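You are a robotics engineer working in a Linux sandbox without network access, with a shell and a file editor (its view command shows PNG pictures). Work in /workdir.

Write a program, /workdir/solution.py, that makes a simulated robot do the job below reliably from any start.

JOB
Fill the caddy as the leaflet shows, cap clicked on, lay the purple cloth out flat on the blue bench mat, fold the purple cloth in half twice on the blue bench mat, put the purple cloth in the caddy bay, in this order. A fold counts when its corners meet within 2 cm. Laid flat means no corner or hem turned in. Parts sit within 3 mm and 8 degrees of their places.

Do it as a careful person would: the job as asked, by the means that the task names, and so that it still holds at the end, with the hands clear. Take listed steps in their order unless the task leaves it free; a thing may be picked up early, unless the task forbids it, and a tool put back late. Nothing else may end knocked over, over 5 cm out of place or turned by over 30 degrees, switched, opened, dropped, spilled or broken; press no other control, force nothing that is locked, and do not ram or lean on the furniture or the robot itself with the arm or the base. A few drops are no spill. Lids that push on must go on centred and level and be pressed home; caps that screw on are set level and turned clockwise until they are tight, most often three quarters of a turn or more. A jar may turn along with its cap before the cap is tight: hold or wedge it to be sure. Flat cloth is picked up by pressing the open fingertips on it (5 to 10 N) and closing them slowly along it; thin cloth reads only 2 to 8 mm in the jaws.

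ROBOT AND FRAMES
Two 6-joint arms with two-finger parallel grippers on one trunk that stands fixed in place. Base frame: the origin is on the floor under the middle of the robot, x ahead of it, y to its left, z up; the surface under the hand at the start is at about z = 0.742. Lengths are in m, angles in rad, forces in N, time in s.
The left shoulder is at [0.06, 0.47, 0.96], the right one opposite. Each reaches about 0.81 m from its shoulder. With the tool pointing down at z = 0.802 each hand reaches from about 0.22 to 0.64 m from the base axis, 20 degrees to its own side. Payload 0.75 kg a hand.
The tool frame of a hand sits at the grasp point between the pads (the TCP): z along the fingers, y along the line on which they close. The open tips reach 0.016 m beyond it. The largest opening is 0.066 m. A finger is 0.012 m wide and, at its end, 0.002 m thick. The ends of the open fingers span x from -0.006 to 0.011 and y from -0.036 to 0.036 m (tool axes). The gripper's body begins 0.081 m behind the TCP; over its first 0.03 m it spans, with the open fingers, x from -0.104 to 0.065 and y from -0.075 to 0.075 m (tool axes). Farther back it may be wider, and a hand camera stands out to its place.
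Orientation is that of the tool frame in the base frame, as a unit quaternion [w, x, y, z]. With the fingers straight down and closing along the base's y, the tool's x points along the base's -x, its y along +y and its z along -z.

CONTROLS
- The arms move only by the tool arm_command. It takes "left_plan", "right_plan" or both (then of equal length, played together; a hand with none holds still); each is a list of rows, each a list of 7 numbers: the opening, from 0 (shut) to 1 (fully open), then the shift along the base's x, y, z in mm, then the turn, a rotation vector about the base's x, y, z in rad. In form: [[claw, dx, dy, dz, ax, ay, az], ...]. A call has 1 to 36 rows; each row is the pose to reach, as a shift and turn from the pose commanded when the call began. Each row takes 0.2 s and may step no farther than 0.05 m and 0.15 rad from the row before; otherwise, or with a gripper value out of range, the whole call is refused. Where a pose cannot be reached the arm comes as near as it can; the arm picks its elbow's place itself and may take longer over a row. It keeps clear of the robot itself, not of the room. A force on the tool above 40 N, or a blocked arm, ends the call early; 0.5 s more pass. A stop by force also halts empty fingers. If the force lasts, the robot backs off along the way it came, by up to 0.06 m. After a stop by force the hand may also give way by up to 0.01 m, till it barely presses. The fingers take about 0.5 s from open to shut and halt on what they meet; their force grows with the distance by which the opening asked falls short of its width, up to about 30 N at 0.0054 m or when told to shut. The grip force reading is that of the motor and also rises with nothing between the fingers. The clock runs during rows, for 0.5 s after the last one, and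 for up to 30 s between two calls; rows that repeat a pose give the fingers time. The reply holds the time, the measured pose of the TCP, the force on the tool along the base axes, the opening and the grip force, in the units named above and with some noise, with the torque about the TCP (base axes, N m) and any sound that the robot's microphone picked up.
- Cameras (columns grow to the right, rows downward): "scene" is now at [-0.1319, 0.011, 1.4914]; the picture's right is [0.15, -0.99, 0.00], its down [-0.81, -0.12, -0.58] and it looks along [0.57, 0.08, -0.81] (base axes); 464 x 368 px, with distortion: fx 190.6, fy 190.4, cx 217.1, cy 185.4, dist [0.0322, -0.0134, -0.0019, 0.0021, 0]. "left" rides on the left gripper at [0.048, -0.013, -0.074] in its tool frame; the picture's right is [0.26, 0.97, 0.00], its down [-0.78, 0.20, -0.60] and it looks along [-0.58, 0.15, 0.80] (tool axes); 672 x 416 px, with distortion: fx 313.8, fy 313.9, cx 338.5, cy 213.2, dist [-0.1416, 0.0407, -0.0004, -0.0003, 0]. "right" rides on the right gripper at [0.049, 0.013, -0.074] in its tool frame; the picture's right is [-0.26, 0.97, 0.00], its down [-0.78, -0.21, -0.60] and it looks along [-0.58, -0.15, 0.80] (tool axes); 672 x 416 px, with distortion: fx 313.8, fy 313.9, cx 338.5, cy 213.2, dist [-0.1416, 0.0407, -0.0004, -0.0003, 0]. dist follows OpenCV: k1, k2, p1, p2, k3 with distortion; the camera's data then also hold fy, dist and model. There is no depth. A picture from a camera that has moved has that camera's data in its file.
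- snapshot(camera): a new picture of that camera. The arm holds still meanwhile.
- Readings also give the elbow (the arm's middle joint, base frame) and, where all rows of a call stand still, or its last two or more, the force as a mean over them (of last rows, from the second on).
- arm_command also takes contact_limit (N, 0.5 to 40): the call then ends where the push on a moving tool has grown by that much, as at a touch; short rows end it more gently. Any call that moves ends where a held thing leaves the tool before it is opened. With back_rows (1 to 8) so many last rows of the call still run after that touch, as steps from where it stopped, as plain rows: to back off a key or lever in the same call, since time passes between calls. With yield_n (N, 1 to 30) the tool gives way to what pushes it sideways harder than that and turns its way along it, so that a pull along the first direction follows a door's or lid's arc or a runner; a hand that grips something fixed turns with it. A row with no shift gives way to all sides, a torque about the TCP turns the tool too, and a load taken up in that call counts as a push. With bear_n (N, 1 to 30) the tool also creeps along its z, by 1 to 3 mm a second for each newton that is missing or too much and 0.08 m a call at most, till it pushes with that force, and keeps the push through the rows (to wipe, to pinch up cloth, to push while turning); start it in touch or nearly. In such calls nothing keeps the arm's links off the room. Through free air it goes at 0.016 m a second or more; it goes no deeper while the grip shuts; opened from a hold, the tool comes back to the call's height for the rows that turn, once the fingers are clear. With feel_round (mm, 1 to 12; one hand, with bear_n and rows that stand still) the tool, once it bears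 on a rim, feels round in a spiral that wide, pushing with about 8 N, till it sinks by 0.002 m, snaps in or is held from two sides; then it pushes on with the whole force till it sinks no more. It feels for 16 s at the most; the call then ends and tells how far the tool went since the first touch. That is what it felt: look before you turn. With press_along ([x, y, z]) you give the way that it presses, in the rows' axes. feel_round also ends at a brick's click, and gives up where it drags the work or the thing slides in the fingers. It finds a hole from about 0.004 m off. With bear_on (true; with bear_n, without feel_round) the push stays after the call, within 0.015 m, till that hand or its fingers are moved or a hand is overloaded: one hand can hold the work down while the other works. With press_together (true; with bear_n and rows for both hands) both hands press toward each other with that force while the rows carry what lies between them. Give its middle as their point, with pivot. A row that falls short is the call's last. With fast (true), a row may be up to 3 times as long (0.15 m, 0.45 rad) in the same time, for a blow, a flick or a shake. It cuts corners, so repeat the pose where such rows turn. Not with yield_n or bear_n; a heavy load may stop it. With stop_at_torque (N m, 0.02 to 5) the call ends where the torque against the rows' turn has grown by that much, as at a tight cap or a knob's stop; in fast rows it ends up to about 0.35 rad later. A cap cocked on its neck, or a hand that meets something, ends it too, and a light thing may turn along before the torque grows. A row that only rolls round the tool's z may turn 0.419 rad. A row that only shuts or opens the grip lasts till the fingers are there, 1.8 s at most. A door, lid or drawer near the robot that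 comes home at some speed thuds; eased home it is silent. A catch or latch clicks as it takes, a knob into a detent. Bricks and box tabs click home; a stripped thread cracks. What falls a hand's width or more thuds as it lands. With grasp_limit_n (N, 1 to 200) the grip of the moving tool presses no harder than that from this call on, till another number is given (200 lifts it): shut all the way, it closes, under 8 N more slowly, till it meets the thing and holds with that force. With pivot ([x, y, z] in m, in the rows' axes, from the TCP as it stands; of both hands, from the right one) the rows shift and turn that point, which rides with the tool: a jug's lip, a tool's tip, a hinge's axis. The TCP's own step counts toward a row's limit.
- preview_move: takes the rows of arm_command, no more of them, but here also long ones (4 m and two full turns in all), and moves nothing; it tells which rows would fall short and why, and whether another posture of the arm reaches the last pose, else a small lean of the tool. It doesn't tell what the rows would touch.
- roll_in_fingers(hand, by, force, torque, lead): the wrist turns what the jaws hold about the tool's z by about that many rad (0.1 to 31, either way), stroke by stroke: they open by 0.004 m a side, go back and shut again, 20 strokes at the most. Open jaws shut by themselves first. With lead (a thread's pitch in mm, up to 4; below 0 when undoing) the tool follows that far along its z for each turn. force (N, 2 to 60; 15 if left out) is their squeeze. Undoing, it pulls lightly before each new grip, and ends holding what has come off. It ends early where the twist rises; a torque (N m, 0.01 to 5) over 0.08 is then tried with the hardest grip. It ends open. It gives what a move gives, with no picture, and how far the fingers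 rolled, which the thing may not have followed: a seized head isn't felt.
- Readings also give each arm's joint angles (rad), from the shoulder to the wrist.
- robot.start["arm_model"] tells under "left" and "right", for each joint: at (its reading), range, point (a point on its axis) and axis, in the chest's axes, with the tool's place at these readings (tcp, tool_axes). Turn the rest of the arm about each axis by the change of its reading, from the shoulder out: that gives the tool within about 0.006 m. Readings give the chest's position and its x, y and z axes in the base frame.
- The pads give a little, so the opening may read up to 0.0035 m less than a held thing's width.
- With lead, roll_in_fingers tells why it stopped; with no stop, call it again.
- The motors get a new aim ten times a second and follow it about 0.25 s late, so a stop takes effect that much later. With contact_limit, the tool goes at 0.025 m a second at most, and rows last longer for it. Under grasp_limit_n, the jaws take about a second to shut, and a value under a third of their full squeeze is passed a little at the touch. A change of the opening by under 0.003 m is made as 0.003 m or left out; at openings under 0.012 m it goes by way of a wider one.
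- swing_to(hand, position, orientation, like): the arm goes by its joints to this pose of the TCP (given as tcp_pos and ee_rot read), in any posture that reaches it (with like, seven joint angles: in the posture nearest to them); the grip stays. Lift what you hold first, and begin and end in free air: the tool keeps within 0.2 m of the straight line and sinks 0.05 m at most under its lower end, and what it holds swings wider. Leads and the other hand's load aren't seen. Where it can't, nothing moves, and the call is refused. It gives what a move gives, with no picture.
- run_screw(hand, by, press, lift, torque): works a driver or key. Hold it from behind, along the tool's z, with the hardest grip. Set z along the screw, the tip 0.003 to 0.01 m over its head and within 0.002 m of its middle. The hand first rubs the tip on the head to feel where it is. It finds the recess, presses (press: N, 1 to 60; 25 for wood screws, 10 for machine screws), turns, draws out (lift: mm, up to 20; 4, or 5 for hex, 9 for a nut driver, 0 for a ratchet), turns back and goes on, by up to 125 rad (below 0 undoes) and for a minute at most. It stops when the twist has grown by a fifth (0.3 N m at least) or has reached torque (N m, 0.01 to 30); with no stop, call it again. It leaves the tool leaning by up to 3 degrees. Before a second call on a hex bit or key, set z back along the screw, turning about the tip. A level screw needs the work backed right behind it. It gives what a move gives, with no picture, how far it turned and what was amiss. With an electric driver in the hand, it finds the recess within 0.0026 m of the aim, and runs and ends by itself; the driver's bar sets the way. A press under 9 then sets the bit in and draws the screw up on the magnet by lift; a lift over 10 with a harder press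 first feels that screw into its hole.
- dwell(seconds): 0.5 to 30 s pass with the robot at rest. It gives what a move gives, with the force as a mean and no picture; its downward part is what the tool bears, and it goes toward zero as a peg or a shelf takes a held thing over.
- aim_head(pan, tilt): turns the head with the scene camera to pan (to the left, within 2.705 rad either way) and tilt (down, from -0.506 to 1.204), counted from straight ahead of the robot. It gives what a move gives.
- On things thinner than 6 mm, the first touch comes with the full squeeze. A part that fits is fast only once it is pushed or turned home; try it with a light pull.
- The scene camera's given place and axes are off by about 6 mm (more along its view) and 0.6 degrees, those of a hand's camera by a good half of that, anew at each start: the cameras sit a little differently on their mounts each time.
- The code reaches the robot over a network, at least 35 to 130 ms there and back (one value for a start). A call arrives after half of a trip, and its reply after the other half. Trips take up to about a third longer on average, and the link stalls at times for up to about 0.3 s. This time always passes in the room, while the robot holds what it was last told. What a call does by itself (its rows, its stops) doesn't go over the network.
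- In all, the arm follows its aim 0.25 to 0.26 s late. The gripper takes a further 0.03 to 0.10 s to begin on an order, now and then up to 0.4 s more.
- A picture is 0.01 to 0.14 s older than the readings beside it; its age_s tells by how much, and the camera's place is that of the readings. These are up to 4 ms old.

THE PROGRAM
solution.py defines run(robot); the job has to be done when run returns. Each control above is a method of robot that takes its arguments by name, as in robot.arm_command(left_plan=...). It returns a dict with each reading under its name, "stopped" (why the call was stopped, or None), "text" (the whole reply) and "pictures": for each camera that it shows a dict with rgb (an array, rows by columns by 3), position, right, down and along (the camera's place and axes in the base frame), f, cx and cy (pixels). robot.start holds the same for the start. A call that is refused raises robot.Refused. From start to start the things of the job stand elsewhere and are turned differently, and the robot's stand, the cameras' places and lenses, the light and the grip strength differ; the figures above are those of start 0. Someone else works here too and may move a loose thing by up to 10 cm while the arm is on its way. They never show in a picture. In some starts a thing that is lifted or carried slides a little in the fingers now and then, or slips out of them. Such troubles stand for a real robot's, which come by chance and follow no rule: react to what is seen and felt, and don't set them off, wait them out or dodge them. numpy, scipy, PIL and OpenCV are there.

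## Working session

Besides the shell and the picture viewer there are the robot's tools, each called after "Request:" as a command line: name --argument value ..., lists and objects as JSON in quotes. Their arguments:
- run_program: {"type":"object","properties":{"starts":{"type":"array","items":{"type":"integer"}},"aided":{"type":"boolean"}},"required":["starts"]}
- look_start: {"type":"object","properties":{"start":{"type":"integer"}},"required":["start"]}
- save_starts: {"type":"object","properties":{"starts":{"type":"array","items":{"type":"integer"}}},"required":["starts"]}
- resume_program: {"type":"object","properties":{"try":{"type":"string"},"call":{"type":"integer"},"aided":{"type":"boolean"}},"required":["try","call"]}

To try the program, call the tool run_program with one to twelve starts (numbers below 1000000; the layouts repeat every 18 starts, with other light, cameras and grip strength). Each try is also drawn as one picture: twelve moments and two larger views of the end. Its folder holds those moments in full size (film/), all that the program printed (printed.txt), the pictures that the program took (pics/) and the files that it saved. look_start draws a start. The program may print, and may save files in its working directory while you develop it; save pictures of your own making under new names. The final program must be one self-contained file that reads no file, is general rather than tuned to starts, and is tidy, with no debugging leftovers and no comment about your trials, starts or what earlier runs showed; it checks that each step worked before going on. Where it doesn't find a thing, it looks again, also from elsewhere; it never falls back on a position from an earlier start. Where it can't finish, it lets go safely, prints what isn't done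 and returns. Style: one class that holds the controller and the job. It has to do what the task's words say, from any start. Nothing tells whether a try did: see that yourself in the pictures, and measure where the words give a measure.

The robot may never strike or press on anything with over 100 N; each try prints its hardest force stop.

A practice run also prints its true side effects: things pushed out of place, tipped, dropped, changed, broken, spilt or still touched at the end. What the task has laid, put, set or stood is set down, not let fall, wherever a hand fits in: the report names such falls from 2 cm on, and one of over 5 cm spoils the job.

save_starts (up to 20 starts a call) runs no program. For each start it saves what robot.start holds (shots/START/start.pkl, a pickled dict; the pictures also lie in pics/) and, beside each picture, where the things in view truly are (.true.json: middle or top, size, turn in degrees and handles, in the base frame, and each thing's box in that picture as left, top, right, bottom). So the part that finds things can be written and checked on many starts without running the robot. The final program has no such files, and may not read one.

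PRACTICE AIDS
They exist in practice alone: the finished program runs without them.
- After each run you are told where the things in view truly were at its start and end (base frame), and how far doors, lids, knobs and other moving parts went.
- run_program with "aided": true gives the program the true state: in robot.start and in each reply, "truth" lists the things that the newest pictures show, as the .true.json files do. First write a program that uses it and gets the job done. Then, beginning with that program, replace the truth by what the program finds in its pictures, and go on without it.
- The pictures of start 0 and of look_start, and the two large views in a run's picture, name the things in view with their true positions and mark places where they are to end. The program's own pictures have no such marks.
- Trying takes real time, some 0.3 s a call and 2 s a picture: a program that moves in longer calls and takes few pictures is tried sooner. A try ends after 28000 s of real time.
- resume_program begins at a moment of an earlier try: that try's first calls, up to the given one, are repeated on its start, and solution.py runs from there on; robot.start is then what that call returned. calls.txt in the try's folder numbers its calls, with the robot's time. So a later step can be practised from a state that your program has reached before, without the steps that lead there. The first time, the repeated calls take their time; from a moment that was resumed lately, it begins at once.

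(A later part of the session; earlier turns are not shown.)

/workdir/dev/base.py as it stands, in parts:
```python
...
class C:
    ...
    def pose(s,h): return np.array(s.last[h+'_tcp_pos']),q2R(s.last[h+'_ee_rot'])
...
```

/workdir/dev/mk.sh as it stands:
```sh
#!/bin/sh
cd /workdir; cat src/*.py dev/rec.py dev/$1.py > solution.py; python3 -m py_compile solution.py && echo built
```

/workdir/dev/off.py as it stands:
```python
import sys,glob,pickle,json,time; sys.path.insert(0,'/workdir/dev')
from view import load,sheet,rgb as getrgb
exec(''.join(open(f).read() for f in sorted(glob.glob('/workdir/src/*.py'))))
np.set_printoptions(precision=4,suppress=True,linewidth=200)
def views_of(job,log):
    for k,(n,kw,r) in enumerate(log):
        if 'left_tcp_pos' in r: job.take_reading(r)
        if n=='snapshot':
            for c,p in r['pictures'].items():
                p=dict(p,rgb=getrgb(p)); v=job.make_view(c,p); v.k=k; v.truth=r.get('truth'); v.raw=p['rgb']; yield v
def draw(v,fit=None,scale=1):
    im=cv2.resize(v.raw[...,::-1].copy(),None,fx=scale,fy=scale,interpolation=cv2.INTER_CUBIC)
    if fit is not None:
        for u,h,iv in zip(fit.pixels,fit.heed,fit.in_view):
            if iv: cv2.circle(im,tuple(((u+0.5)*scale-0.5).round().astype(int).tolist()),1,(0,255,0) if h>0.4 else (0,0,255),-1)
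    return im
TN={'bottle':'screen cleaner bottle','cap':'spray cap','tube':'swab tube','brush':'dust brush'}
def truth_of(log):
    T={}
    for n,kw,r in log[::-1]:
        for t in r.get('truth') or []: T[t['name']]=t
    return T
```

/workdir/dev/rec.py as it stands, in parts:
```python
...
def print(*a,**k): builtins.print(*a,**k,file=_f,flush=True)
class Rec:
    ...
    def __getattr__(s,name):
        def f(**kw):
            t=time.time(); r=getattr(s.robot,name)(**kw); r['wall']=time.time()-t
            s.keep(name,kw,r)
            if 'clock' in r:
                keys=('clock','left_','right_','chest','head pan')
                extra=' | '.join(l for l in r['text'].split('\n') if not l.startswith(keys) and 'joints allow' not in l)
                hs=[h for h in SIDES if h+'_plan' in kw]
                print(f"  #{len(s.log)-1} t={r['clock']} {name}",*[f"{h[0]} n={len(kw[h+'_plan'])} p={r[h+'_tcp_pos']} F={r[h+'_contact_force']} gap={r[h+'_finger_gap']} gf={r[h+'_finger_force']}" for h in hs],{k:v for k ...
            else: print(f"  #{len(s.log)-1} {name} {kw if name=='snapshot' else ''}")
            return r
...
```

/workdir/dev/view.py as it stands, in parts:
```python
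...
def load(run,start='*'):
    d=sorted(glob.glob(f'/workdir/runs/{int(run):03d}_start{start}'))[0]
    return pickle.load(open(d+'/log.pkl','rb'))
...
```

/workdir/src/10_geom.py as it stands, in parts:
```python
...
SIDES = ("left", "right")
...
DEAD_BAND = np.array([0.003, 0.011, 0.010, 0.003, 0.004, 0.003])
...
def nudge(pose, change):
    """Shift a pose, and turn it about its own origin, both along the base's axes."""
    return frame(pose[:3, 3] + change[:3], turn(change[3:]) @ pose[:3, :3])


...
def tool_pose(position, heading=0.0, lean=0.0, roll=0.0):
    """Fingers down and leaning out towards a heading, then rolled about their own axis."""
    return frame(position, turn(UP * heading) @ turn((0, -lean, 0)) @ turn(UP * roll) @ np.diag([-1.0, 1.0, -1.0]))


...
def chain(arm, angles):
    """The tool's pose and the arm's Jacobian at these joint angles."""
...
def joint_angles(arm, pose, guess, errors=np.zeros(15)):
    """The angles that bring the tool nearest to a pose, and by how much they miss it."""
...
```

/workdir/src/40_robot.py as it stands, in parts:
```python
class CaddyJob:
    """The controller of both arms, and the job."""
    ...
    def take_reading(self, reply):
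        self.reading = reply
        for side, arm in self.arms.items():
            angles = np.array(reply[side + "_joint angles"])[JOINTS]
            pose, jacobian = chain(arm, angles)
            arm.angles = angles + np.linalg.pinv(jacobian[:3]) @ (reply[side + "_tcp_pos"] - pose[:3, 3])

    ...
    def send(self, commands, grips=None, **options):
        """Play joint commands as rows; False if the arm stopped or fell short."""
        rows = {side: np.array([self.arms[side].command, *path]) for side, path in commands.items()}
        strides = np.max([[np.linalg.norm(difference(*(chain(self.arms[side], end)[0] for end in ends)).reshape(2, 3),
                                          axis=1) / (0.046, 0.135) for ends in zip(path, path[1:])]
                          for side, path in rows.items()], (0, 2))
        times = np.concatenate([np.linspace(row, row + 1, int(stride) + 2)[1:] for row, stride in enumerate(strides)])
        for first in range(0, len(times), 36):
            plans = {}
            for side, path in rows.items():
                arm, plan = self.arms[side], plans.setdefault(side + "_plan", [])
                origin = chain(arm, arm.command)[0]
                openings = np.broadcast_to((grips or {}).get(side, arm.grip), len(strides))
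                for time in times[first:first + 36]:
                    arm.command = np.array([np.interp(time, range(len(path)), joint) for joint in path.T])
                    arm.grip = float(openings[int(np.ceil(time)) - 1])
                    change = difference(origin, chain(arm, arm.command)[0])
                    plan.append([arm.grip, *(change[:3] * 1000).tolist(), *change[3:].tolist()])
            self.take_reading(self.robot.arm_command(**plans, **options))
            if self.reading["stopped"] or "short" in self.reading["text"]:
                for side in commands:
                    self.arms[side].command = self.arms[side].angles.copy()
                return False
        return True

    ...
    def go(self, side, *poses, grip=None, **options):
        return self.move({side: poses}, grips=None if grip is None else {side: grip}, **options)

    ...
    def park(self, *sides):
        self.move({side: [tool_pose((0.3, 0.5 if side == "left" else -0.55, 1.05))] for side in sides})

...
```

```bash
cd /workdir; wc -l src/*; sed -i "s/{r\[h+'_contact_force'\]} gap/{r[h+'_contact_force']} gap/" dev/rec.py; grep -v snapshot runs/007_start14/log.txt | sed 's/arm_command//; s/w=[0-9.]*//' | cut -c1-330 | head -120
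```

```text
  194 src/10_geom.py
  264 src/20_vision.py
  306 src/40_robot.py
  181 src/50_parts.py
  945 total
  #1 t=3.4  l n=13 p=[0.2996, 0.4993, 1.0553] F=[-2.7, -0.4, -1.7] gap=0.0659 gf=0.0 r n=13 p=[0.3009, -0.5477, 1.0498] F=[-2.2, 1.9, -1.6] gap=0.0659 gf=0.1   
    travel 1 0.03 0.025
  #3 t=7.8  r n=8 p=[0.3121, -0.43, 1.0006] F=[-0.2, 0.0, 1.9] gap=0.0659 gf=0.0   
    travel 1 0.03 0.025
  #5 t=10.4  r n=9 p=[0.3959, -0.3995, 0.9957] F=[0.4, 0.0, 0.9] gap=0.0659 gf=0.0   
    travel 1 0.03 0.025
  #7 t=12.9  r n=8 p=[0.3374, -0.2987, 0.9633] F=[-2.7, -1.0, -1.0] gap=0.0659 gf=0.0   
    travel 1 0.03 0.025
  #9 t=15.8  r n=10 p=[0.3681, -0.1947, 0.9988] F=[-0.9, -0.7, 0.1] gap=0.0659 gf=0.0   
    travel 1 0.03 0.025
  #11 t=18.1  r n=7 p=[0.3344, -0.1495, 0.9995] F=[-2.1, -3.0, -1.5] gap=0.0659 gf=0.0   
    find bottle 0.74 [ 0.5879 -0.4558  0.742 ]
    find tube 0.81 [ 0.3927 -0.1628  0.742 ]
    find brush 0.87 [ 0.6204 -0.3179  0.742 ]
    find cap 0.93 [ 0.5336 -0.2882  0.742 ]
[   0.     0.     0.     0.     0.     0.     0.     0.     0.     0.     0.     0.     0.     0.     0.     6.4    0.4   -1.3   -8.6   30.3   22.5    6.9   -5.9   -2.4   -0.4    0.2    0.1   -0.2
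   -1.7    0.1  449.5 -149.1    2.7  329.9 -334.3    2.8]
bottle
    grasp bottle 0.031 0.0 0.15
    travel 1 0.03 0.025
  #13 t=23.9  r n=13 p=[0.5767, -0.4555, 0.8727] F=[-4.2, 1.1, -0.2] gap=0.0569 gf=0.2   
    look [ 0.3 -0.3  1.   0.4 -2.1 -0.4 -0.1  0.2  0.2  0.   0.2 -0.2] 17 20
    sight bottle [-3.8  1.6 -0.4 -1.3 -0.5] 0.47 0.7
  #15 t=26.4  r n=8 p=[0.5891, -0.459, 0.8025] F=[-3.9, -0.4, 0.6] gap=0.0569 gf=0.0   
    look [ 0.2 -0.2  0.4  0.1 -0.8 -0.3  0.   0.   0.1  0.   0.   0. ] 9 19
    sight bottle [ 0.   0.   0.5 -1.  -0.4] 0.38 0.6
  #17 t=27.6  r n=1 p=[0.5899, -0.4556, 0.8029] F=[-1.5, 0.3, 0.8] gap=0.0569 gf=0.0   
      trim [-0.5  3.3] [6.3 2.3] [ 6.4 -0.4 -0.1 -0.2 -3.9  2. ]
  #18 t=28.4  r n=1 p=[0.5876, -0.4558, 0.8023] F=[-3.1, 0.0, 0.6] gap=0.0569 gf=0.1   
      trim [-1.3 -0.1] [-0.1  6.7] [-0.2  0.5 -0.2 -0.1 11.7  0. ]
  #19 t=29.3  r n=1 p=[0.5882, -0.4547, 0.8021] F=[-3.7, -0.1, 0.6] gap=0.0569 gf=0.0   
      trim [1.  0.1] [ 0.1 -5. ] [ 0.6  1.7 -2.4  5.2 -0.2 -0. ]
  #20 t=30.1  r n=1 p=[0.5913, -0.4547, 0.8024] F=[2.2, 0.4, 0.7] gap=0.0569 gf=0.2   
      trim [ 0.4 -1. ] [-1.9 -1.8] [  0.1   0.7  -0.4  -1.  -15.5   0. ]
  #21 t=30.9  r n=1 p=[0.5876, -0.4551, 0.8016] F=[2.3, 0.1, 0.6] gap=0.0569 gf=0.2   
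      trim [-2.7 -1. ] [-1.8 13.9] [-0.5 -0.   0.8 -0.2 17.5 -0. ]
  #22 t=32.4  r n=1 p=[0.5869, -0.4552, 0.8011] F=[0.1, 0.8, 1.0] gap=0.0286 gf=33.2   
  #23 t=34.3  r n=6 p=[0.5899, -0.4556, 0.8466] F=[-0.1, 0.5, -2.8] gap=0.0286 gf=33.3   
    fitting bottle 0.017 0.0
    travel 1 0.027 0.025
  #24 t=36.8  r n=9 p=[0.4341, -0.2758, 0.8713] F=[4.3, 1.5, -1.6] gap=0.0286 gf=33.0   
    look [ 0.3 -0.6 -0.5 -0.2 -0.8 -1.1 -0.   0.  -0.2 -0.   0.   0.2] 88 134
    held bottle [ 0.1  0.2 -0.1 -3.8  1.1] 0.28 148
  #26 t=38.9  r n=6 p=[0.4329, -0.2736, 0.8452] F=[1.2, -0.3, 1.3] gap=0.0286 gf=32.5   
    off [ 0.5 -0.3 15.5]
    look [ 0.3 -0.6 -0.2 -0.8 -1.  -0.3 -0.  -0.  -0.1 -0.1 -0.   0.1] 75 121
    held bottle [-0.1  0.1 -0.2  1.3  4. ] 0.31 149
  #28 t=40.6  r n=4 p=[0.4321, -0.2724, 0.8336] F=[0.7, 0.2, 0.9] gap=0.0286 gf=32.8   
    off [-0.3  0.5  3.8]
    look [ 0.3 -0.6 -0.   0.1 -0.8 -0.3  0.1 -0.  -0.1 -0.1 -0.   0.2] 71 111
    held bottle [ 0.  -0.1  0.  -0.6 -0. ] 0.35 149
  #30 t=41.8  r n=1 p=[0.4323, -0.2735, 0.8328] F=[0.0, 0.1, -0.1] gap=0.0286 gf=32.5   
      trim [ 0.2 -0.4] [-1.1 -0.1] [-0.3  1.7  0.3 -7.1 -0.   9. ]
  #31 t=42.6  r n=1 p=[0.432, -0.2732, 0.8327] F=[1.0, 0.3, 1.1] gap=0.0286 gf=33.4   
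      trim [0. 1.] [ 2.2 -1.9] [ 0.3  0.1  0.2  2.1  0.1 -0. ]
  #32 t=43.4  r n=1 p=[0.4314, -0.2728, 0.8324] F=[-0.1, -0.7, 0.6] gap=0.0286 gf=32.9   
      trim [0.4 0.7] [ 0.9 -2.5] [ 1.6  0.3  0.6 -0.1  0.3  2. ]
  #33 t=44.2  r n=1 p=[0.432, -0.2709, 0.8327] F=[0.9, -0.9, 1.2] gap=0.0286 gf=32.5   
      trim [1.  0.3] [-0.6 -4.1] [ 4.1 -0.1 -0.1 -2.7 -7.   5. ]
  #34 t=45.0  r n=1 p=[0.4296, -0.2722, 0.8318] F=[-1.6, -0.2, -0.3] gap=0.0286 gf=32.9   
      trim [ 0.  -1.7] [-3.6  3.1] [-0.   0.7  0.9 -0.  11.7  0. ]
    trimmed [-3.1  0.   2.2]
  #35 t=46.6  r n=5 p=[0.433, -0.2713, 0.8239] F=[0.9, 0.1, 1.5] gap=0.0286 gf=32.8   
    entered [ 0.8  1.5 -5.8]
  #36 t=48.3  r n=5 p=[0.4344, -0.2709, 0.8056] F=[-0.1, -0.5, 4.1] gap=0.0286 gf=33.1   
    down [ 2.8  2.6 -0.4]
    look [-1.1 -1.9  0.1 -1.3 -0.3 -1.1 -0.2  0.  -0.1 -0.3  0.   0. ] 47 80
    held bottle [-0.4  0.1  0.2  0.4  2.6] 0.28 149
  #38 t=50.5  r n=1 p=[0.4339, -0.2713, 0.8057] F=[-1.7, -0.7, 0.8] gap=0.0426 gf=0.0   
  #39 t=52.3  r n=6 p=[0.4398, -0.2687, 0.8781] F=[-0.7, -0.2, -2.6] gap=0.0426 gf=0.1   
    look [-0.7 -1.5 -0.1  3.2  0.3  1.9 -0.   0.2 -0.2 -0.   0.2  0.1] 88 157
    sight bottle [-0.8 -1.7 -0.2  1.5  0.1] 0.42 0.41
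cap
    grasp cap 0.015 0.75 0.45
    travel 3 0.025 0.023
  #41 t=56.4  r n=13 p=[0.5228, -0.3191, 0.8318] F=[0.4, 0.5, 2.4] gap=0.0506 gf=0.0   
    look [-0.4 -0.1  0.  -0.3  0.8  1.  -0.1  0.1  0.   0.   0.1 -0.1] 31 81
    sight cap [-0.9 -0.  -0.3  0.  -0.5] 0.75 0.77
  #43 t=59.0  r n=8 p=[0.5425, -0.2916, 0.7674] F=[-2.5, -0.4, 1.2] gap=0.0506 gf=0.1   
    look [ 0.8 -0.2 -0.5 -1.4 -0.4 -0.2 -0.1 -0.2  0.  -0.1 -0.2  0.1] 8 37
    sight cap [ 0.6  0.  -0.4  0.1 -0.5] 0.6 0.7
  #45 t=60.3  r n=1 p=[0.5399, -0.2902, 0.7674] F=[0.1, 0.0, 0.7] gap=0.0506 gf=0.0   
      trim [-3.1  0.9] [-0.  16.4] [ 0.4 -0.1 -0.3  3.1 14.5 -9. ]
  #46 t=61.1  r n=1 p=[0.5394, -0.2897, 0.7674] F=[0.7, 1.0, 0.9] gap=0.0506 gf=0.0   
      trim [-0.5 -0.4] [-1.4  3.9] [-0.1  0.1  0.5  4.9  2.2 -7. ]
  #47 t=61.9  r n=1 p=[0.5392, -0.2897, 0.7673] F=[1.0, 1.0, 0.8] gap=0.0506 gf=0.0   
      trim [ 0.  -0.9] [-2.2  2.1] [-0.4  0.2  0.3  1.9  1.  -0. ]
  #48 t=62.7  r n=1 p=[0.5383, -0.2896, 0.7667] F=[1.3, 0.3, 0.0] gap=0.0506 gf=0.0   
      trim [ 0.2 -0.9] [-2.1  1. ] [ 0.2  0.2  2.   1.9  0.5 -0. ]
  #49 t=63.5  r n=1 p=[0.5377, -0.291, 0.7662] F=[-1.7, -0.5, 0.4] gap=0.0506 gf=0.0   
      trim [ 1.1 -1. ] [-1.7 -4.2] [ -0.7  -0.5   0.7 -11.9   1.3   9. ]
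  #50 t=65.0  r n=1 p=[0.5394, -0.2909, 0.7665] F=[-0.3, 0.3, 0.5] gap=0.0233 gf=32.7   
  #51 t=66.8  r n=6 p=[0.5496, -0.2894, 0.8157] F=[0.3, -1.1, -3.1] gap=0.0233 gf=32.6   
    fitting cap 0.031 0.0
    travel 3 0.023 0.021
  #52 t=70.3  r n=14 p=[0.4348, -0.2708, 0.8943] F=[-0.1, 0.7, 1.1] gap=0.0233 gf=32.8   
    look [-0.6 -0.9 -1.1 -0.1 -0.5  0.8 -0.3  0.  -0.2 -0.2  0.   0.1] 56 91
    held cap [ 0.3 -0.1  0.2  2.2 -9.5] 0.47 30
    sight bottle [-0.2 -0.8 -0.8  0.5 -0.5] 0.52 0.46
  #54 t=72.3  r n=5 p=[0.4357, -0.2715, 0.8736] F=[0.2, 0.7, 1.4] gap=0.0233 gf=33.0   
    off [-0.2 -0.7 16.2]
    look [-0.5 -0.9 -0.6  0.4  0.3  0.2 -0.1  0.1 -0.1 -0.1  0.1  0. ] 58 100
    held cap [-0.1  0.   0.2  1.2 -2.7] 0.43 30
    sight bottle [-0.6 -0.8 -0.2  0.2 -0.2] 0.47 0.57
  #56 t=74.1  r n=4 p=[0.4351, -0.2728, 0.8611] F=[0.0, 0.6, 1.0] gap=0.0233 gf=32.6   
    off [-1.3 -2.2  3.5]
    look [-0.3 -0.8 -0.2  1.2  0.9  1.6 -0.1  0.1 -0.1 -0.1  0.1 -0. ] 66 111
    held cap [-0.   0.   0.1  2.1 -2.6] 0.4 30
    sight bottle [-0.6 -0.9 -0.1  0.3  0.1] 0.44 0.53
  #58 t=75.2  r n=1 p=[0.4358, -0.2723, 0.8616] F=[-0.5, 0.0, 1.7] gap=0.0233 gf=33.2   
      trim [1.1 1.9] [ 2.9 -8.9] [ 0.2 -0.2  0.1  1.  -4.9 -1. ]
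  #59 t=76.0  r n=1 p=[0.436, -0.2707, 0.8618] F=[0.3, -0.4, 0.5] gap=0.0233 gf=32.7   
      trim [0.3 1.3] [ 2.5 -4.1] [ 3.2  0.9 -0.6  0.  -4.4  0. ]
    trimmed [0.  0.3 4.2]
  #60 t=77.8  r n=6 p=[0.4372, -0.2701, 0.8515] F=[0.2, 1.1, 0.8] gap=0.0233 gf=33.1   
    entered [ 1.2  1.  -6.2]
  #61 t=79.3  r n=4 p=[0.4389, -0.2684, 0.8472] F=[-1.7, -1.6, 7.9] gap=0.0233 gf=33.0   
    down [3.3 3.1 1.9]
  #62 t=81.9  r n=10 p=[0.4449, -0.2654, 0.8456] F=[-6.7, -2.6, 22.2] gap=0.0233 gf=32.5 {'bear_n': 20, 'press_along': [0, 0, -1]}  heard: snap
    pressed [10.   6.6  0.2]
```

View /workdir/runs/007_start14/film.png

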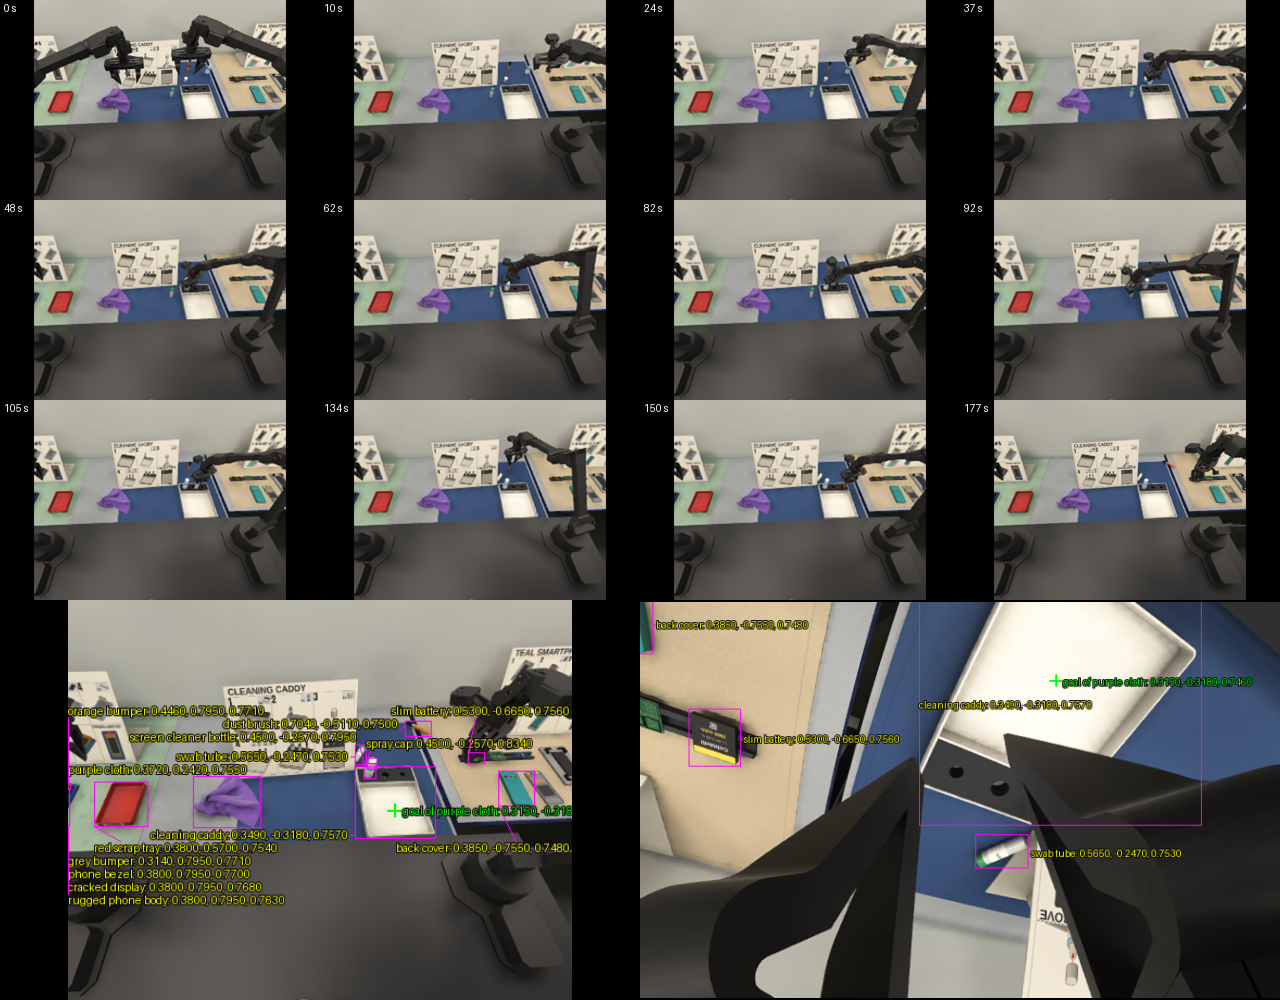

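```bash
cd /workdir; for s in 14 0 16; do echo == $s; grep -E "off|trimmed|entered|felt|down|pressed|heard|feel|^[a-z]" runs/007_start$s/log.txt | sed 's/^ *//; s/arm_command//; s/w=[0-9.]*//; s/  */ /g' | cut -c1-330 | tr '\n' ';'; echo; done; grep -B12 -A3 "feel_round" runs/007_start0/log.txt | grep -v "trim \|snapshot" | cut -c1-500 | head -24
```

```text
== 14
bottle;off [ 0.5 -0.3 15.5];off [-0.3 0.5 3.8];trimmed [-3.1 0. 2.2];entered [ 0.8 1.5 -5.8];down [ 2.8 2.6 -0.4];cap;off [-0.2 -0.7 16.2];off [-1.3 -2.2 3.5];trimmed [0. 0.3 4.2];entered [ 1.2 1. -6.2];down [3.3 3.1 1.9];#62 t=81.9 r n=10 p=[0.4449, -0.2654, 0.8456] F=[-6.7, -2.6, 22.2] gap=0.0233 gf=32.5 {'bear_n': 20, 'press_along': [0, 0, -1]} heard: snap;pressed [10. 6.6 0.2];tube;off [-1.5 0.7 14.3];off [0.8 0.2 4.9];trimmed [0.3 0.1 4.9];entered [ 3.5 1.4 -1.1];#86 t=125.5 r n=2 p=[0.4375, -0.3297, 0.8306] F=[-0.4, 3.3, 10.9] gap=0.0206 gf=32.7 {'bear_n': 8, 'feel_round': 4, 'press_along': [0, 0, -1]} the right tool went since the first touch: [0.0015, 0.0024, 0.0];felt [ 4.9 4.1 -1.2];down [20.1 8. 21.2];brush;off [-2. -1.9 14.8];off [3.2 0.4 5.8];trimmed [-2.3 -1.2 5.5];entered [ 0.8 -1.3 -0.2];#115 t=168.7 r n=2 p=[0.4379, -0.3848, 0.8323] F=[-4.1, 0.0, 7.2] gap=0.0147 gf=32.8 {'bear_n': 8, 'feel_round': 4, 'press_along': [0, 0, -1]} the right tool went since the first touch: [0.0018, 0.0091, -0.0001];felt [ 1.2 7.8 -0. ];down [20.7 11.5 20.7];
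== 0
bottle;off [-1.6 -4.1 13.2];off [-2.9 -2.1 1.6];trimmed [ 0.3 -0.1 1.9];entered [ 1.7 1.1 -4.4];down [1.2 1.3 0.4];cap;off [-0.4 2.6 20.7];off [-0.3 2.3 4.8];trimmed [0.5 0.3 2.2];entered [ 3. 0.4 -4.6];down [3.9 0.5 2. ];#59 t=78.3 r n=10 p=[0.5416, -0.2176, 0.8437] F=[-3.1, -2.2, 19.0] gap=0.0238 gf=29.5 {'bear_n': 20, 'press_along': [0, 0, -1]} heard: snap;pressed [11.6 5. 0.3];tube;off [-2.2 -0.2 15.7];off [3.5 2.7 7.1];trimmed [ 0.2 -0.2 3.8];entered [ 0.4 -1.2 -3.3];down [12.3 5.1 17.9];brush;off [ 1. -0.1 19.8];off [-0.9 -0.1 3. ];trimmed [-1.3 -0. 1.3];entered [5.4 0.8 0.3];#111 t=154.4 r n=2 p=[0.5447, -0.3366, 0.8308] F=[0.1, -2.2, 8.2] gap=0.0145 gf=30.3 {'bear_n': 8, 'feel_round': 4, 'press_along': [0, 0, -1]} the right tool went since the first touch: [0.0037, 0.0002, -0.0024];felt [ 8.8 1.1 -2.1];down [24.1 2.4 14.8];
== 16
bottle;off [-2.4 2.4 15.4];off [0.9 1.3 5.8];trimmed [ 0.2 -0.4 3.2];entered [ 0.8 -0.2 -0.6];#36 t=57.8 r n=2 p=[0.5406, -0.2269, 0.8011] F=[-0.5, -0.7, 2.0] gap=0.0286 gf=33.1 {'bear_n': 8, 'feel_round': 4, 'press_along': [0, 0, -1]} the right tool went since the first touch: [0.0062, -0.0044, -0.0225] | stopped in row 2 (right hand): it sank and bears again, or is held from two sides; the commanded pose is now the mea;felt [ 10.6 -5. -22.8];down [ 6.6 -4.1 0.9];cap;
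  #106 t=133.4 arm_command r n=1 p=[0.538, -0.3384, 0.835] F=[0.8, -0.4, 0.8] gap=0.0149 gf=29.5  w=1.2 
  #107 t=134.3 arm_command r n=1 p=[0.5377, -0.3386, 0.8347] F=[1.1, -0.2, 1.8] gap=0.0149 gf=29.9  w=1.0 
  #108 t=135.1 arm_command r n=1 p=[0.5366, -0.3379, 0.8343] F=[0.8, 0.3, 0.8] gap=0.0149 gf=30.0  w=0.9 
  #109 t=135.9 arm_command r n=1 p=[0.5362, -0.338, 0.8341] F=[-1.2, -1.0, 1.2] gap=0.0149 gf=30.1  w=1.0 
    trimmed [-1.3 -0.   1.3]
  #110 t=137.6 arm_command r n=5 p=[0.5412, -0.3371, 0.8332] F=[0.0, -0.9, 9.7] gap=0.0149 gf=29.9  w=2.2 
    entered [5.4 0.8 0.3]
  #111 t=154.4 arm_command r n=2 p=[0.5447, -0.3366, 0.8308] F=[0.1, -2.2, 8.2] gap=0.0145 gf=30.3 {'bear_n': 8, 'feel_round': 4, 'press_along': [0, 0, -1]} w=29.5 the right tool went since the first touch: [0.0037, 0.0002, -0.0024]
    felt [ 8.8  1.1 -2.1]
  #112 t=156.3 arm_command r n=6 p=[0.5556, -0.3355, 0.8241] F=[5.5, -2.5, 14.9] gap=0.0145 gf=29.6  w=3.6 
    down [24.1  2.4 14.8]
```

```bash
cd /workdir/dev; cat > id1.py <<'E'
from off import *
from scipy.optimize import least_squares
def collect(run,st,s='right'):
    log=load(run,st); job=CaddyJob(SimpleNamespace(start=log[0][2])); arm=job.arms[s]; cmd=chain(arm,arm.angles)[0]; prev=arm.angles; D=[]
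    for k,(n,kw,r) in enumerate(log):
        if n!='arm_command': continue
        job.take_reading(r)
        if 'bear_n' in kw or r['stopped'] or 'short' in r['text']: break
        if s+'_plan' in kw:
            rows=np.array(kw[s+'_plan'])[:,1:]/[1000,1000,1000,1,1,1]; a=arm.angles
            cs=[joint_angles(arm,nudge(cmd,x),a)[0] for x in ([np.zeros(6)]+list(rows))[-5:]]
            cmd=nudge(cmd,rows[-1]); pose,J=chain(arm,a)
            D.append(SimpleNamespace(k=k,a=a,c=cs[-1],moved=a-prev,last=cs[-1]-cs[max(len(cs)-4,0)],J=J,R=pose[:3,:3],n=len(rows),F=np.array(r[s+'_contact_force']),T=np.array(r[s+'_torque']),z=pose[2,3],gf=r[s+'_finger_force'])); prev=a
    return D
if __name__=='__main__':
  for run,st in ((7,14),(7,0)):
    D=collect(run,st)
    def resid(x,show=False):
        out=[]
        for d in D:
            e=d.c-d.a+np.linalg.solve(d.J,np.r_[x[:3],d.R@x[3:6]]); tau=d.J.T@np.r_[d.F,d.T]
            sure=(np.abs(d.moved)>0.004)&(np.sign(d.moved)==np.sign(d.last))
            g=np.zeros(6); g[[1,2,4]]=x[12:15]*d.J[2,[1,2,4]]
            out.append((e-g-np.sign(d.moved)*x[6:12])*sure)
            if show and d.k>20: print(d.k,d.n,'mv',np.clip(d.moved*1000,-99,99).round().astype(int),'e',((e-g)*1000).round().astype(int),'tau',tau.round(2))
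        return np.ravel(out)
    x=least_squares(resid,np.r_[np.zeros(6),DEAD_BAND,0,0,0],loss='soft_l1',f_scale=0.002).x; print((x*1000).round(1)); r=resid(x,st==14).reshape(-1,6); print(np.sqrt((r**2).sum(0)/(r!=0).sum(0))*1000)
E
python3 id1.py
```

```text
[ -0.3   0.6   7.3 -15.  -12.8  -0.6   5.6  12.4   5.7   1.6   1.6   3.4  40.8  30.8  24.7]
21 1 mv [-1  0  1  0 18  0] e [-3 10 -1 -2  9  0] tau [-0.02 -0.73 -1.03  0.01 -0.52  0.04]
22 1 mv [0 0 2 0 0 0] e [-3 10 -3 -2  9  0] tau [ 0.43 -0.61 -0.39  0.15 -0.12 -0.  ]
23 6 mv [  0 -63 -53  -2  99   0] e [ -1 -15 -10   0  -2   0] tau [ 0.28  1.48  0.87  0.12  0.09 -0.  ]
24 9 mv [ 99 -99  99   9 -99 -21] e [ 6 -5  2 -4 -2  7] tau [-0.21  0.3  -1.16 -0.1  -0.81 -0.05]
26 6 mv [  6  54  20   1 -65  10] e [ 8 16  0 -6  6  8] tau [-0.36 -0.6  -0.65 -0.13 -0.17  0.  ]
28 4 mv [  5  25   8  -5 -30   0] e [ 6 13  2 -5  4 12] tau [-0.04 -0.44 -0.48 -0.01 -0.14 -0.02]
30 1 mv [ 0  2  0 -7  0  9] e [ 1 12  2  2  3  3] tau [ 0.06  0.02 -0.01  0.   -0.02 -0.02]
31 1 mv [0 0 0 2 0 0] e [ 7 11  2  0  1  3] tau [ 0.01 -0.55 -0.65 -0.13 -0.2  -0.11]
32 1 mv [2 0 1 0 0 2] e [ 6 11  1  0 -2  1] tau [-0.19 -0.15  0.06 -0.12  0.12 -0.05]
33 1 mv [ 4  0  0 -3 -7  5] e [ 1 11  1  3  1 -4] tau [-0.49 -0.5  -0.41 -0.15 -0.06 -0.01]
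34 1 mv [ 0  1  1  0 12  0] e [-7 10  0  2 -1 -3] tau [ 0.28  0.3   0.65  0.05  0.29 -0.04]
35 5 mv [ -3  20   2   5 -35  -5] e [-1 12  6 -2 -3  2] tau [-0.16 -0.7  -0.67 -0.02 -0.17  0.02]
36 5 mv [ -3  39  17   7 -70  -9] e [-4 16  5 -3 -4 -4] tau [-0.22 -1.5  -0.7  -0.01  0.11  0.05]
38 1 mv [ 0  0  0 -2  4  0] e [-5 16  5 -1 -8 -4] tau [ 0.07 -0.09  0.51  0.03  0.3   0.01]
39 6 mv [ -3 -99 -77   3  99  -5] e [ -2 -12  -6  -1   3   2] tau [0.03 1.16 1.   0.05 0.22 0.04]
41 13 mv [-99  99 -99  99 -99 -99] e [-2 11 12  7 -7 -4] tau [ 0.16 -1.16 -0.81  0.19 -0.06  0.02]
43 8 mv [ 62  99 -83  60 -99 -36] e [ 7 10  2  3 -7 -4] tau [ 0.27 -0.07  0.71 -0.05  0.48  0.  ]
45 1 mv [ 0  0  0  3 14 -9] e [6 9 3 0 2 5] tau [-0.05 -0.4  -0.26  0.05 -0.07  0.01]
46 1 mv [ 0  0  1  5  2 -7] e [ 1  9  2 -5  3 12] tau [ 0.36 -0.61 -0.58  0.11 -0.09 -0.02]
47 1 mv [0 0 0 2 1 0] e [-1  9  2 -7  5 12] tau [ 0.32 -0.67 -0.72  0.09 -0.19 -0.05]
48 1 mv [0 0 2 2 1 0] e [-3  9  0 -9  5 12] tau [-0.06 -0.29 -0.55  0.01 -0.26 -0.05]
49 1 mv [ -1  -1   1 -12   1   9] e [-4 10 -1  3 -8  4] tau [ 0.11  0.17  0.61 -0.07  0.34 -0.01]
50 1 mv [ 0  0  0  7 -9  0] e [-4  9 -1 -5  1  3] tau [ 0.19 -0.22 -0.06  0.06  0.06  0.01]
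51 6 mv [  0 -89 -33 -86  78  99] e [ -3 -14   1   6  -1  -4] tau [-0.55  1.56  0.88 -0.31 -0.03 -0.05]
52 14 mv [ 99 -99  99 -99 -99  99] e [ 0 11  9 -1  1  2] tau [ 0.29 -0.46 -0.43  0.03 -0.12 -0.02]
54 5 mv [-10  47  22  40 -67 -33] e [-6 12  6  6  5 -7] tau [ 0.17 -0.59 -0.59  0.07 -0.17  0.05]
56 4 mv [ -3  29   7   9 -24 -11] e [-2 13  5  2 -2 -2] tau [ 0.2  -0.41 -0.37  0.04 -0.09  0.01]
58 1 mv [ 0  0  0  1 -5 -1] e [ 5 13  4  0 -6 -1] tau [ 0.07 -0.67 -0.35  0.06 -0.06  0.04]
59 1 mv [ 3  1 -1  0 -4  0] e [ 4 13  5  0 -6 -1] tau [-0.22 -0.18 -0.14 -0.01 -0.02  0.02]
60 6 mv [  0  27   7   2 -38  -2] e [ 4 14  9 -1 -8  0] tau [ 0.37 -0.37 -0.47  0.04 -0.15 -0.01]
61 4 mv [  0  13   9  14 -40 -16] e [  3  21  11 -10  -1  11] tau [-0.23 -3.02 -1.39 -0.07 -0.23 -0.04]
[2.6069 3.6496 4.9682 3.4914 4.5064 5.4974]
[ -0.6  -0.5   9.2 -18.8 -10.5   1.7   3.8  13.7   3.5   0.9   2.7   3.4  45.4  14.6   8.9]
[2.3163 3.1402 6.2438 3.39   3.4295 3.9703]
```

```bash
cd /workdir; cat > dev/e6.py <<'E'
def main(r):
    job=CaddyJob(r); r.job=job; s='right'; arm=job.arms[s]
    job.park(*SIDES); job.go(s,tool_pose((0.48,-0.33,0.93),0.32,0.15)); job.go(s,tool_pose((0.48,-0.33,0.89),0.32,0.15))
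    a0=arm.angles.copy(); c0=arm.command.copy()
    def step(d,n=1):
        job.send({s:[arm.command+np.array(d)/1000]*n}); print('Q',((arm.command-c0)*1000).round().astype(int),((arm.angles-a0)*1000).round(1),n)
    for n in (1,1,5): step([0]*6,n)
    for j in (0,4):
        for sg in [1]*7+[-1]*12+[1]*5: step(np.eye(6)[j]*2*sg)
    for sg in [1]*10+[-1]*18+[1]*8: step(np.array([0,3,3,2,0,2])*sg)
E
dev/mk.sh e6
```

```text
built
```

Request:
run_program --starts '[14]'

```text
start 14: the program ran to its end; ended at 78 s after 90 calls; force stops 0; side effects: none; picture: runs/008_start14/film.png
truly, at the start (base frame, m): screen cleaner bottle middle [0.588, -0.456, 0.791], turned 55.0 degrees; swab tube middle [0.4, -0.165, 0.784], turned -137.0 degrees; dust brush middle [0.623, -0.32, 0.793], turned -86.0 degrees; spray cap middle [0.539, -0.289, 0.756], turned -70.0 degrees; purple cloth middle [0.372, 0.242, 0.755], its own corners [[0.412, 0.306, 0.75], [0.341, 0.272, 0.741], [0.276, 0.137, 0.743], [0.492, 0.246, 0.741]], 32% lying open; blue bench mat top [0.455, -0.15, 0.742], turned -90.0 degrees; caddy bay top [0.301, -0.335, 0.746], turned -90.0 degrees; cleaning caddy middle [0.335, -0.335, 0.757], turned -90.0 degrees; leaflet middle [0.581, -0.005, 0.875], turned -87.0 degrees
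truly, at the end (base frame, m): screen cleaner bottle middle [0.588, -0.456, 0.791], turned 55.0 degrees; swab tube middle [0.4, -0.165, 0.784], turned -137.0 degrees; dust brush middle [0.623, -0.32, 0.793], turned -86.0 degrees; spray cap middle [0.539, -0.289, 0.756], turned -70.0 degrees; purple cloth middle [0.372, 0.242, 0.755], its own corners [[0.412, 0.306, 0.75], [0.341, 0.272, 0.741], [0.276, 0.137, 0.743], [0.492, 0.246, 0.741]], 32% lying open; blue bench mat top [0.455, -0.15, 0.742], turned -90.0 degrees; caddy bay top [0.301, -0.335, 0.746], turned -90.0 degrees; cleaning caddy middle [0.335, -0.335, 0.757], turned -90.0 degrees; red scrap tray middle [0.38, 0.57, 0.754], turned -90.0 degrees; leaflet middle [0.581, -0.005, 0.875], turned -87.0 degrees; slim battery middle [0.53, -0.665, 0.756], turned -90.0 degrees; grey bumper middle [0.314, 0.795, 0.771], turned -90.0 degrees; phone bezel middle [0.38, 0.795, 0.77], turned -90.0 degrees; cracked display middle [0.38, 0.795, 0.768], turned -90.0 degrees; rugged phone body middle [0.38, 0.795, 0.763], turned -90.0 degrees; orange bumper middle [0.446, 0.795, 0.771], turned -90.0 degrees
```

```bash
cd /workdir; grep "^Q" runs/008_start14/log.txt | sed 's/  */ /g; s/^Q //' | paste - - | column -t -s$'\t'
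```

```text
bash: column: command not found
```

```bash
cd /workdir; grep "^Q" runs/008_start14/log.txt | sed 's/  */ /g; s/^Q //; s/\[ /[/g' | paste - -
```

```text
[0 0 0 0 0 0] [0.3 0.4 0.1 0.1 -0. -0. ] 1	[0 0 0 0 0 0] [0.6 0.3 0.5 -0.5 0.2 0. ] 1
[0 0 0 0 0 0] [1.1 1.7 0.9 -0.3 -0.3 -0. ] 5	[2 0 0 0 0 0] [2.1 2. 1.2 1.3 -1.5 0. ] 1
[4 0 0 0 0 0] [3.2 3.8 1.2 1.7 -0.4 0. ] 1	[6 0 0 0 0 0] [5.4 3.4 2.6 2.1 -6.1 -0. ] 1
[8 0 0 0 0 0] [7. 3.8 2.8 2. -6.1 0. ] 1	[10 0 0 0 0 0] [10.2 4.1 3.6 1.7 -5.7 0. ] 1
[12 0 0 0 0 0] [11.4 3.7 4.2 5.1 -2.1 -2. ] 1	[14 0 0 0 0 0] [12.6 3.6 4.8 5.2 -2.9 -2. ] 1
[12 0 0 0 0 0] [17.1 3.8 5.1 -0.3 -2.8 -2. ] 1	[10 0 0 0 0 0] [17.2 3.9 5.3 -0.3 -2.7 -2. ] 1
[8 0 0 0 0 0] [17.1 3.9 5.6 -0.3 -2.6 -2. ] 1	[6 0 0 0 0 0] [17.1 3.9 5.6 -0.3 -2.6 -2. ] 1
[4 0 0 0 0 0] [17. 4.1 5.6 -0.4 -4.7 -2. ] 1	[2 0 0 0 0 0] [13.6 4.3 5.2 -0.1 -8. -2. ] 1
[0 0 0 0 0 0] [13.4 4.5 5.3 -0.2 -8. -2. ] 1	[-2 0 0 0 0 0] [10.7 4.4 5.7 -0.1 -7.7 -2. ] 1
[-4 0 0 0 0 0] [10.6 4.2 6.5 -0.2 -8.4 -2. ] 1	[-6 0 0 0 0 0] [6.8 4.5 7.1 3.9 -5.1 -2. ] 1
[-8 0 0 0 0 0] [5. 4.9 6.8 5. -1.5 -3. ] 1	[-10 0 0 0 0 0] [3.2 4.8 6.6 4.7 -0.8 -5. ] 1
[-8 0 0 0 0 0] [3.1 4.6 6.9 4.7 -0.6 -5. ] 1	[-6 0 0 0 0 0] [3.1 5. 6.1 4.7 0.1 -5. ] 1
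[-4 0 0 0 0 0] [3.1 5.3 5.5 4.7 2.6 -5. ] 1	[-2 0 0 0 0 0] [3.1 5.6 4.9 4.7 4.1 -5. ] 1
[0 0 0 0 0 0] [3. 5.9 4.7 4.6 -3.1 -5. ] 1	[0 0 0 0 2 0] [3. 5.6 5.9 4.6 -6.6 -5. ] 1
[0 0 0 0 4 0] [3.4 5.4 9.7 3.8 -7.9 -5. ] 1	[0 0 0 0 6 0] [3.3 5.2 12.7 -1.3 -3.6 0. ] 1
[0 0 0 0 8 0] [3.6 5. 13. -1.1 -3.3 0. ] 1	[0 0 0 0 10 0] [3.9 5.1 13.2 -1. -3.2 0. ] 1
[0 0 0 0 12 0] [3.3 5.4 11.8 3.7 13.1 0. ] 1	[0 0 0 0 14 0] [3.9 5.8 11.5 4. 8.7 -2. ] 1
[0 0 0 0 12 0] [4. 6. 11.1 3.6 10.4 -2. ] 1	[0 0 0 0 10 0] [4.2 6.3 10.5 3.7 11.2 -2. ] 1
[0 0 0 0 8 0] [4.2 6. 10.7 3.7 11.5 -2. ] 1	[0 0 0 0 6 0] [4.1 6. 10.3 3.7 11.2 -2. ] 1
[0 0 0 0 4 0] [4.4 5.7 10.2 -1.2 0.2 -2. ] 1	[0 0 0 0 2 0] [4.4 5.7 10. -1.2 0.1 0. ] 1
[0 0 0 0 0 0] [4.5 5.8 9.5 -1.2 0.4 -0. ] 1	[0 0 0 0 -2 0] [4.8 5.7 9.1 3.9 -4.8 -0. ] 1
[0 0 0 0 -4 0] [4.7 5.7 9. 4.9 -4.9 0. ] 1	[0 0 0 0 -6 0] [4.6 5.4 9.6 4.9 -9.4 -2. ] 1
[0 0 0 0 -8 0] [4.6 5.4 9.6 4.9 -9.4 -5. ] 1	[0 0 0 0 -10 0] [4.6 5.6 9.5 4.8 -11.5 -5. ] 1
[0 0 0 0 -8 0] [4.8 5.6 9.5 4.9 -11.5 -5. ] 1	[0 0 0 0 -6 0] [5. 5.5 9.3 4. -11.6 -5. ] 1
[0 0 0 0 -4 0] [5.1 5.6 9.5 4. -11.5 -5. ] 1	[0 0 0 0 -2 0] [5. 5.4 9.6 4. -9.4 -5. ] 1
[0 0 0 0 0 0] [5.1 5.7 9.5 4.1 -9.6 -5. ] 1	[0 3 3 2 0 2] [4.9 5.7 9.6 7. -4.5 -5. ] 1
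[0 6 6 4 0 4] [5.6 10.7 9.2 4.2 -2.8 -2. ] 1	[0 9 9 6 0 6] [6.2 11.2 9.2 4.7 -3. 4. ] 1
[0 12 12 8 0 8] [7.1 12.2 16.9 5. -8.5 5. ] 1	[0 15 15 10 0 10] [8.1 16.4 18.3 8.7 -0.6 7. ] 1
[0 18 18 12 0 12] [7.2 18.7 19.6 15.3 -2.9 7. ] 1	[0 21 21 14 0 14] [8.5 21. 23.9 10.8 -8.1 19. ] 1
[0 24 24 16 0 16] [8.6 23.2 25.7 17.8 -6.2 19. ] 1	[0 27 27 18 0 18] [8.8 27.7 26.3 17.9 -1. 19. ] 1
[0 30 30 20 0 20] [9.1 28.3 33.6 18. -9.7 19. ] 1	[0 27 27 18 0 18] [8.6 28.4 34.4 17.9 -6.5 19. ] 1
[0 24 24 16 0 16] [8.7 29.6 33.6 18.9 -1.2 14. ] 1	[0 21 21 14 0 14] [8.2 29. 33.7 18.7 -4.9 14. ] 1
[0 18 18 12 0 12] [8.5 29.1 33.6 15.8 -8. 12. ] 1	[0 15 15 10 0 10] [8. 29. 26.4 15.6 -0.1 12. ] 1
[0 12 12 8 0 8] [8.3 29. 25.7 8.7 -5.6 12. ] 1	[0 9 9 6 0 6] [8.2 28.7 17.6 8.7 2.1 12. ] 1
[0 6 6 4 0 4] [8.4 28.5 16.7 8.8 -5.4 4. ] 1	[0 3 3 2 0 2] [7.8 26.6 16.1 3.6 -2.8 4. ] 1
[0 0 0 0 0 0] [8. 23.3 13.4 3.6 -1.5 -2. ] 1	[0 -3 -3 -2 0 -2] [8.2 18. 12.1 1.7 -7.9 -2. ] 1
[0 -6 -6 -4 0 -4] [7.8 17.2 5.4 1.6 -0.2 -2. ] 1	[0 -9 -9 -6 0 -6] [8.2 17.2 0.6 1.7 1.9 -10. ] 1
[0 -12 -12 -8 0 -8] [8.1 11.4 -0.1 1.7 -3.2 -10. ] 1	[0 -15 -15 -10 0 -10] [8.2 11.1 -5.2 -3.3 1.8 -12. ] 1
[0 -18 -18 -12 0 -12] [7.5 6.1 -5.5 -3.6 -5.4 -12. ] 1	[0 -21 -21 -14 0 -14] [6.9 4.6 -10.2 -8.8 2.3 -12. ] 1
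[0 -24 -24 -16 0 -16] [7.9 -1.8 -10.9 -10.4 -2.6 -15. ] 1	[0 -21 -21 -14 0 -14] [7.7 -1.8 -11.5 -12.5 -3. -15. ] 1
[0 -18 -18 -12 0 -12] [7.6 -2. -11.6 -5.5 -2.4 -15. ] 1	[0 -15 -15 -10 0 -10] [7.7 -2. -10.6 -8.5 -2.4 -15. ] 1
[0 -12 -12 -8 0 -8] [7.8 -1.6 -10.2 -7.5 0.8 -12. ] 1	[0 -9 -9 -6 0 -6] [7.8 -1.3 -9.5 -7.4 -3.2 -10. ] 1
[0 -6 -6 -4 0 -4] [7.6 -1.8 -3.6 -5.5 -5.4 -8. ] 1	[0 -3 -3 -2 0 -2] [7.2 -1.9 2. -1.6 -7.7 -8. ] 1
[0 0 0 0 0 0] [8.1 -1. 3.8 3.7 -2.5 -8. ] 1	
```

```bash
cd /workdir/dev; cat > id2.py <<'E'
from id1 import *
D=collect(8,14)[2:]; a0=D[0].a; c0=D[0].c
W=1500; im=np.full((6*200,W,3),255,np.uint8)
for j in range(6):
    c=np.array([d.c[j]-c0[j] for d in D])*1000; a=np.array([d.a[j]-a0[j] for d in D])*1000; t=np.array([-(d.J.T@np.r_[d.F,d.T])[j] for d in D])
    e=c-a; K=np.polyfit(e,t,1); print(j,K*[1000,1],np.corrcoef(e,t)[0,1].round(2),np.std(t-np.polyval(K,e)).round(3))
    sc=[40,20,30,120,60,200][j]; ys=3 if j in(1,2,3,5) else 5
    for y,col in ((c*ys,(0,0,255)),(a*ys,(0,0,0)),(t*sc,(255,100,0)),(e*ys,(0,180,0))):
        cv2.polylines(im,[np.c_[np.arange(len(D))*W/len(D),j*200+100-y].astype(np.int32)],False,col,1,cv2.LINE_AA)
cv2.imwrite('/workdir/pics/a.png',im)
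E
python3 id2.py
```

```text
0 [19.0107  0.1275] 0.32 0.203
1 [51.8129  0.3858] 0.78 0.3
2 [64.5494  0.4208] 0.48 0.483
3 [12.4594  0.0286] 0.39 0.082
4 [28.2533 -0.1293] 0.45 0.216
5 [ 3.8986 -0.0158] 0.26 0.038
```

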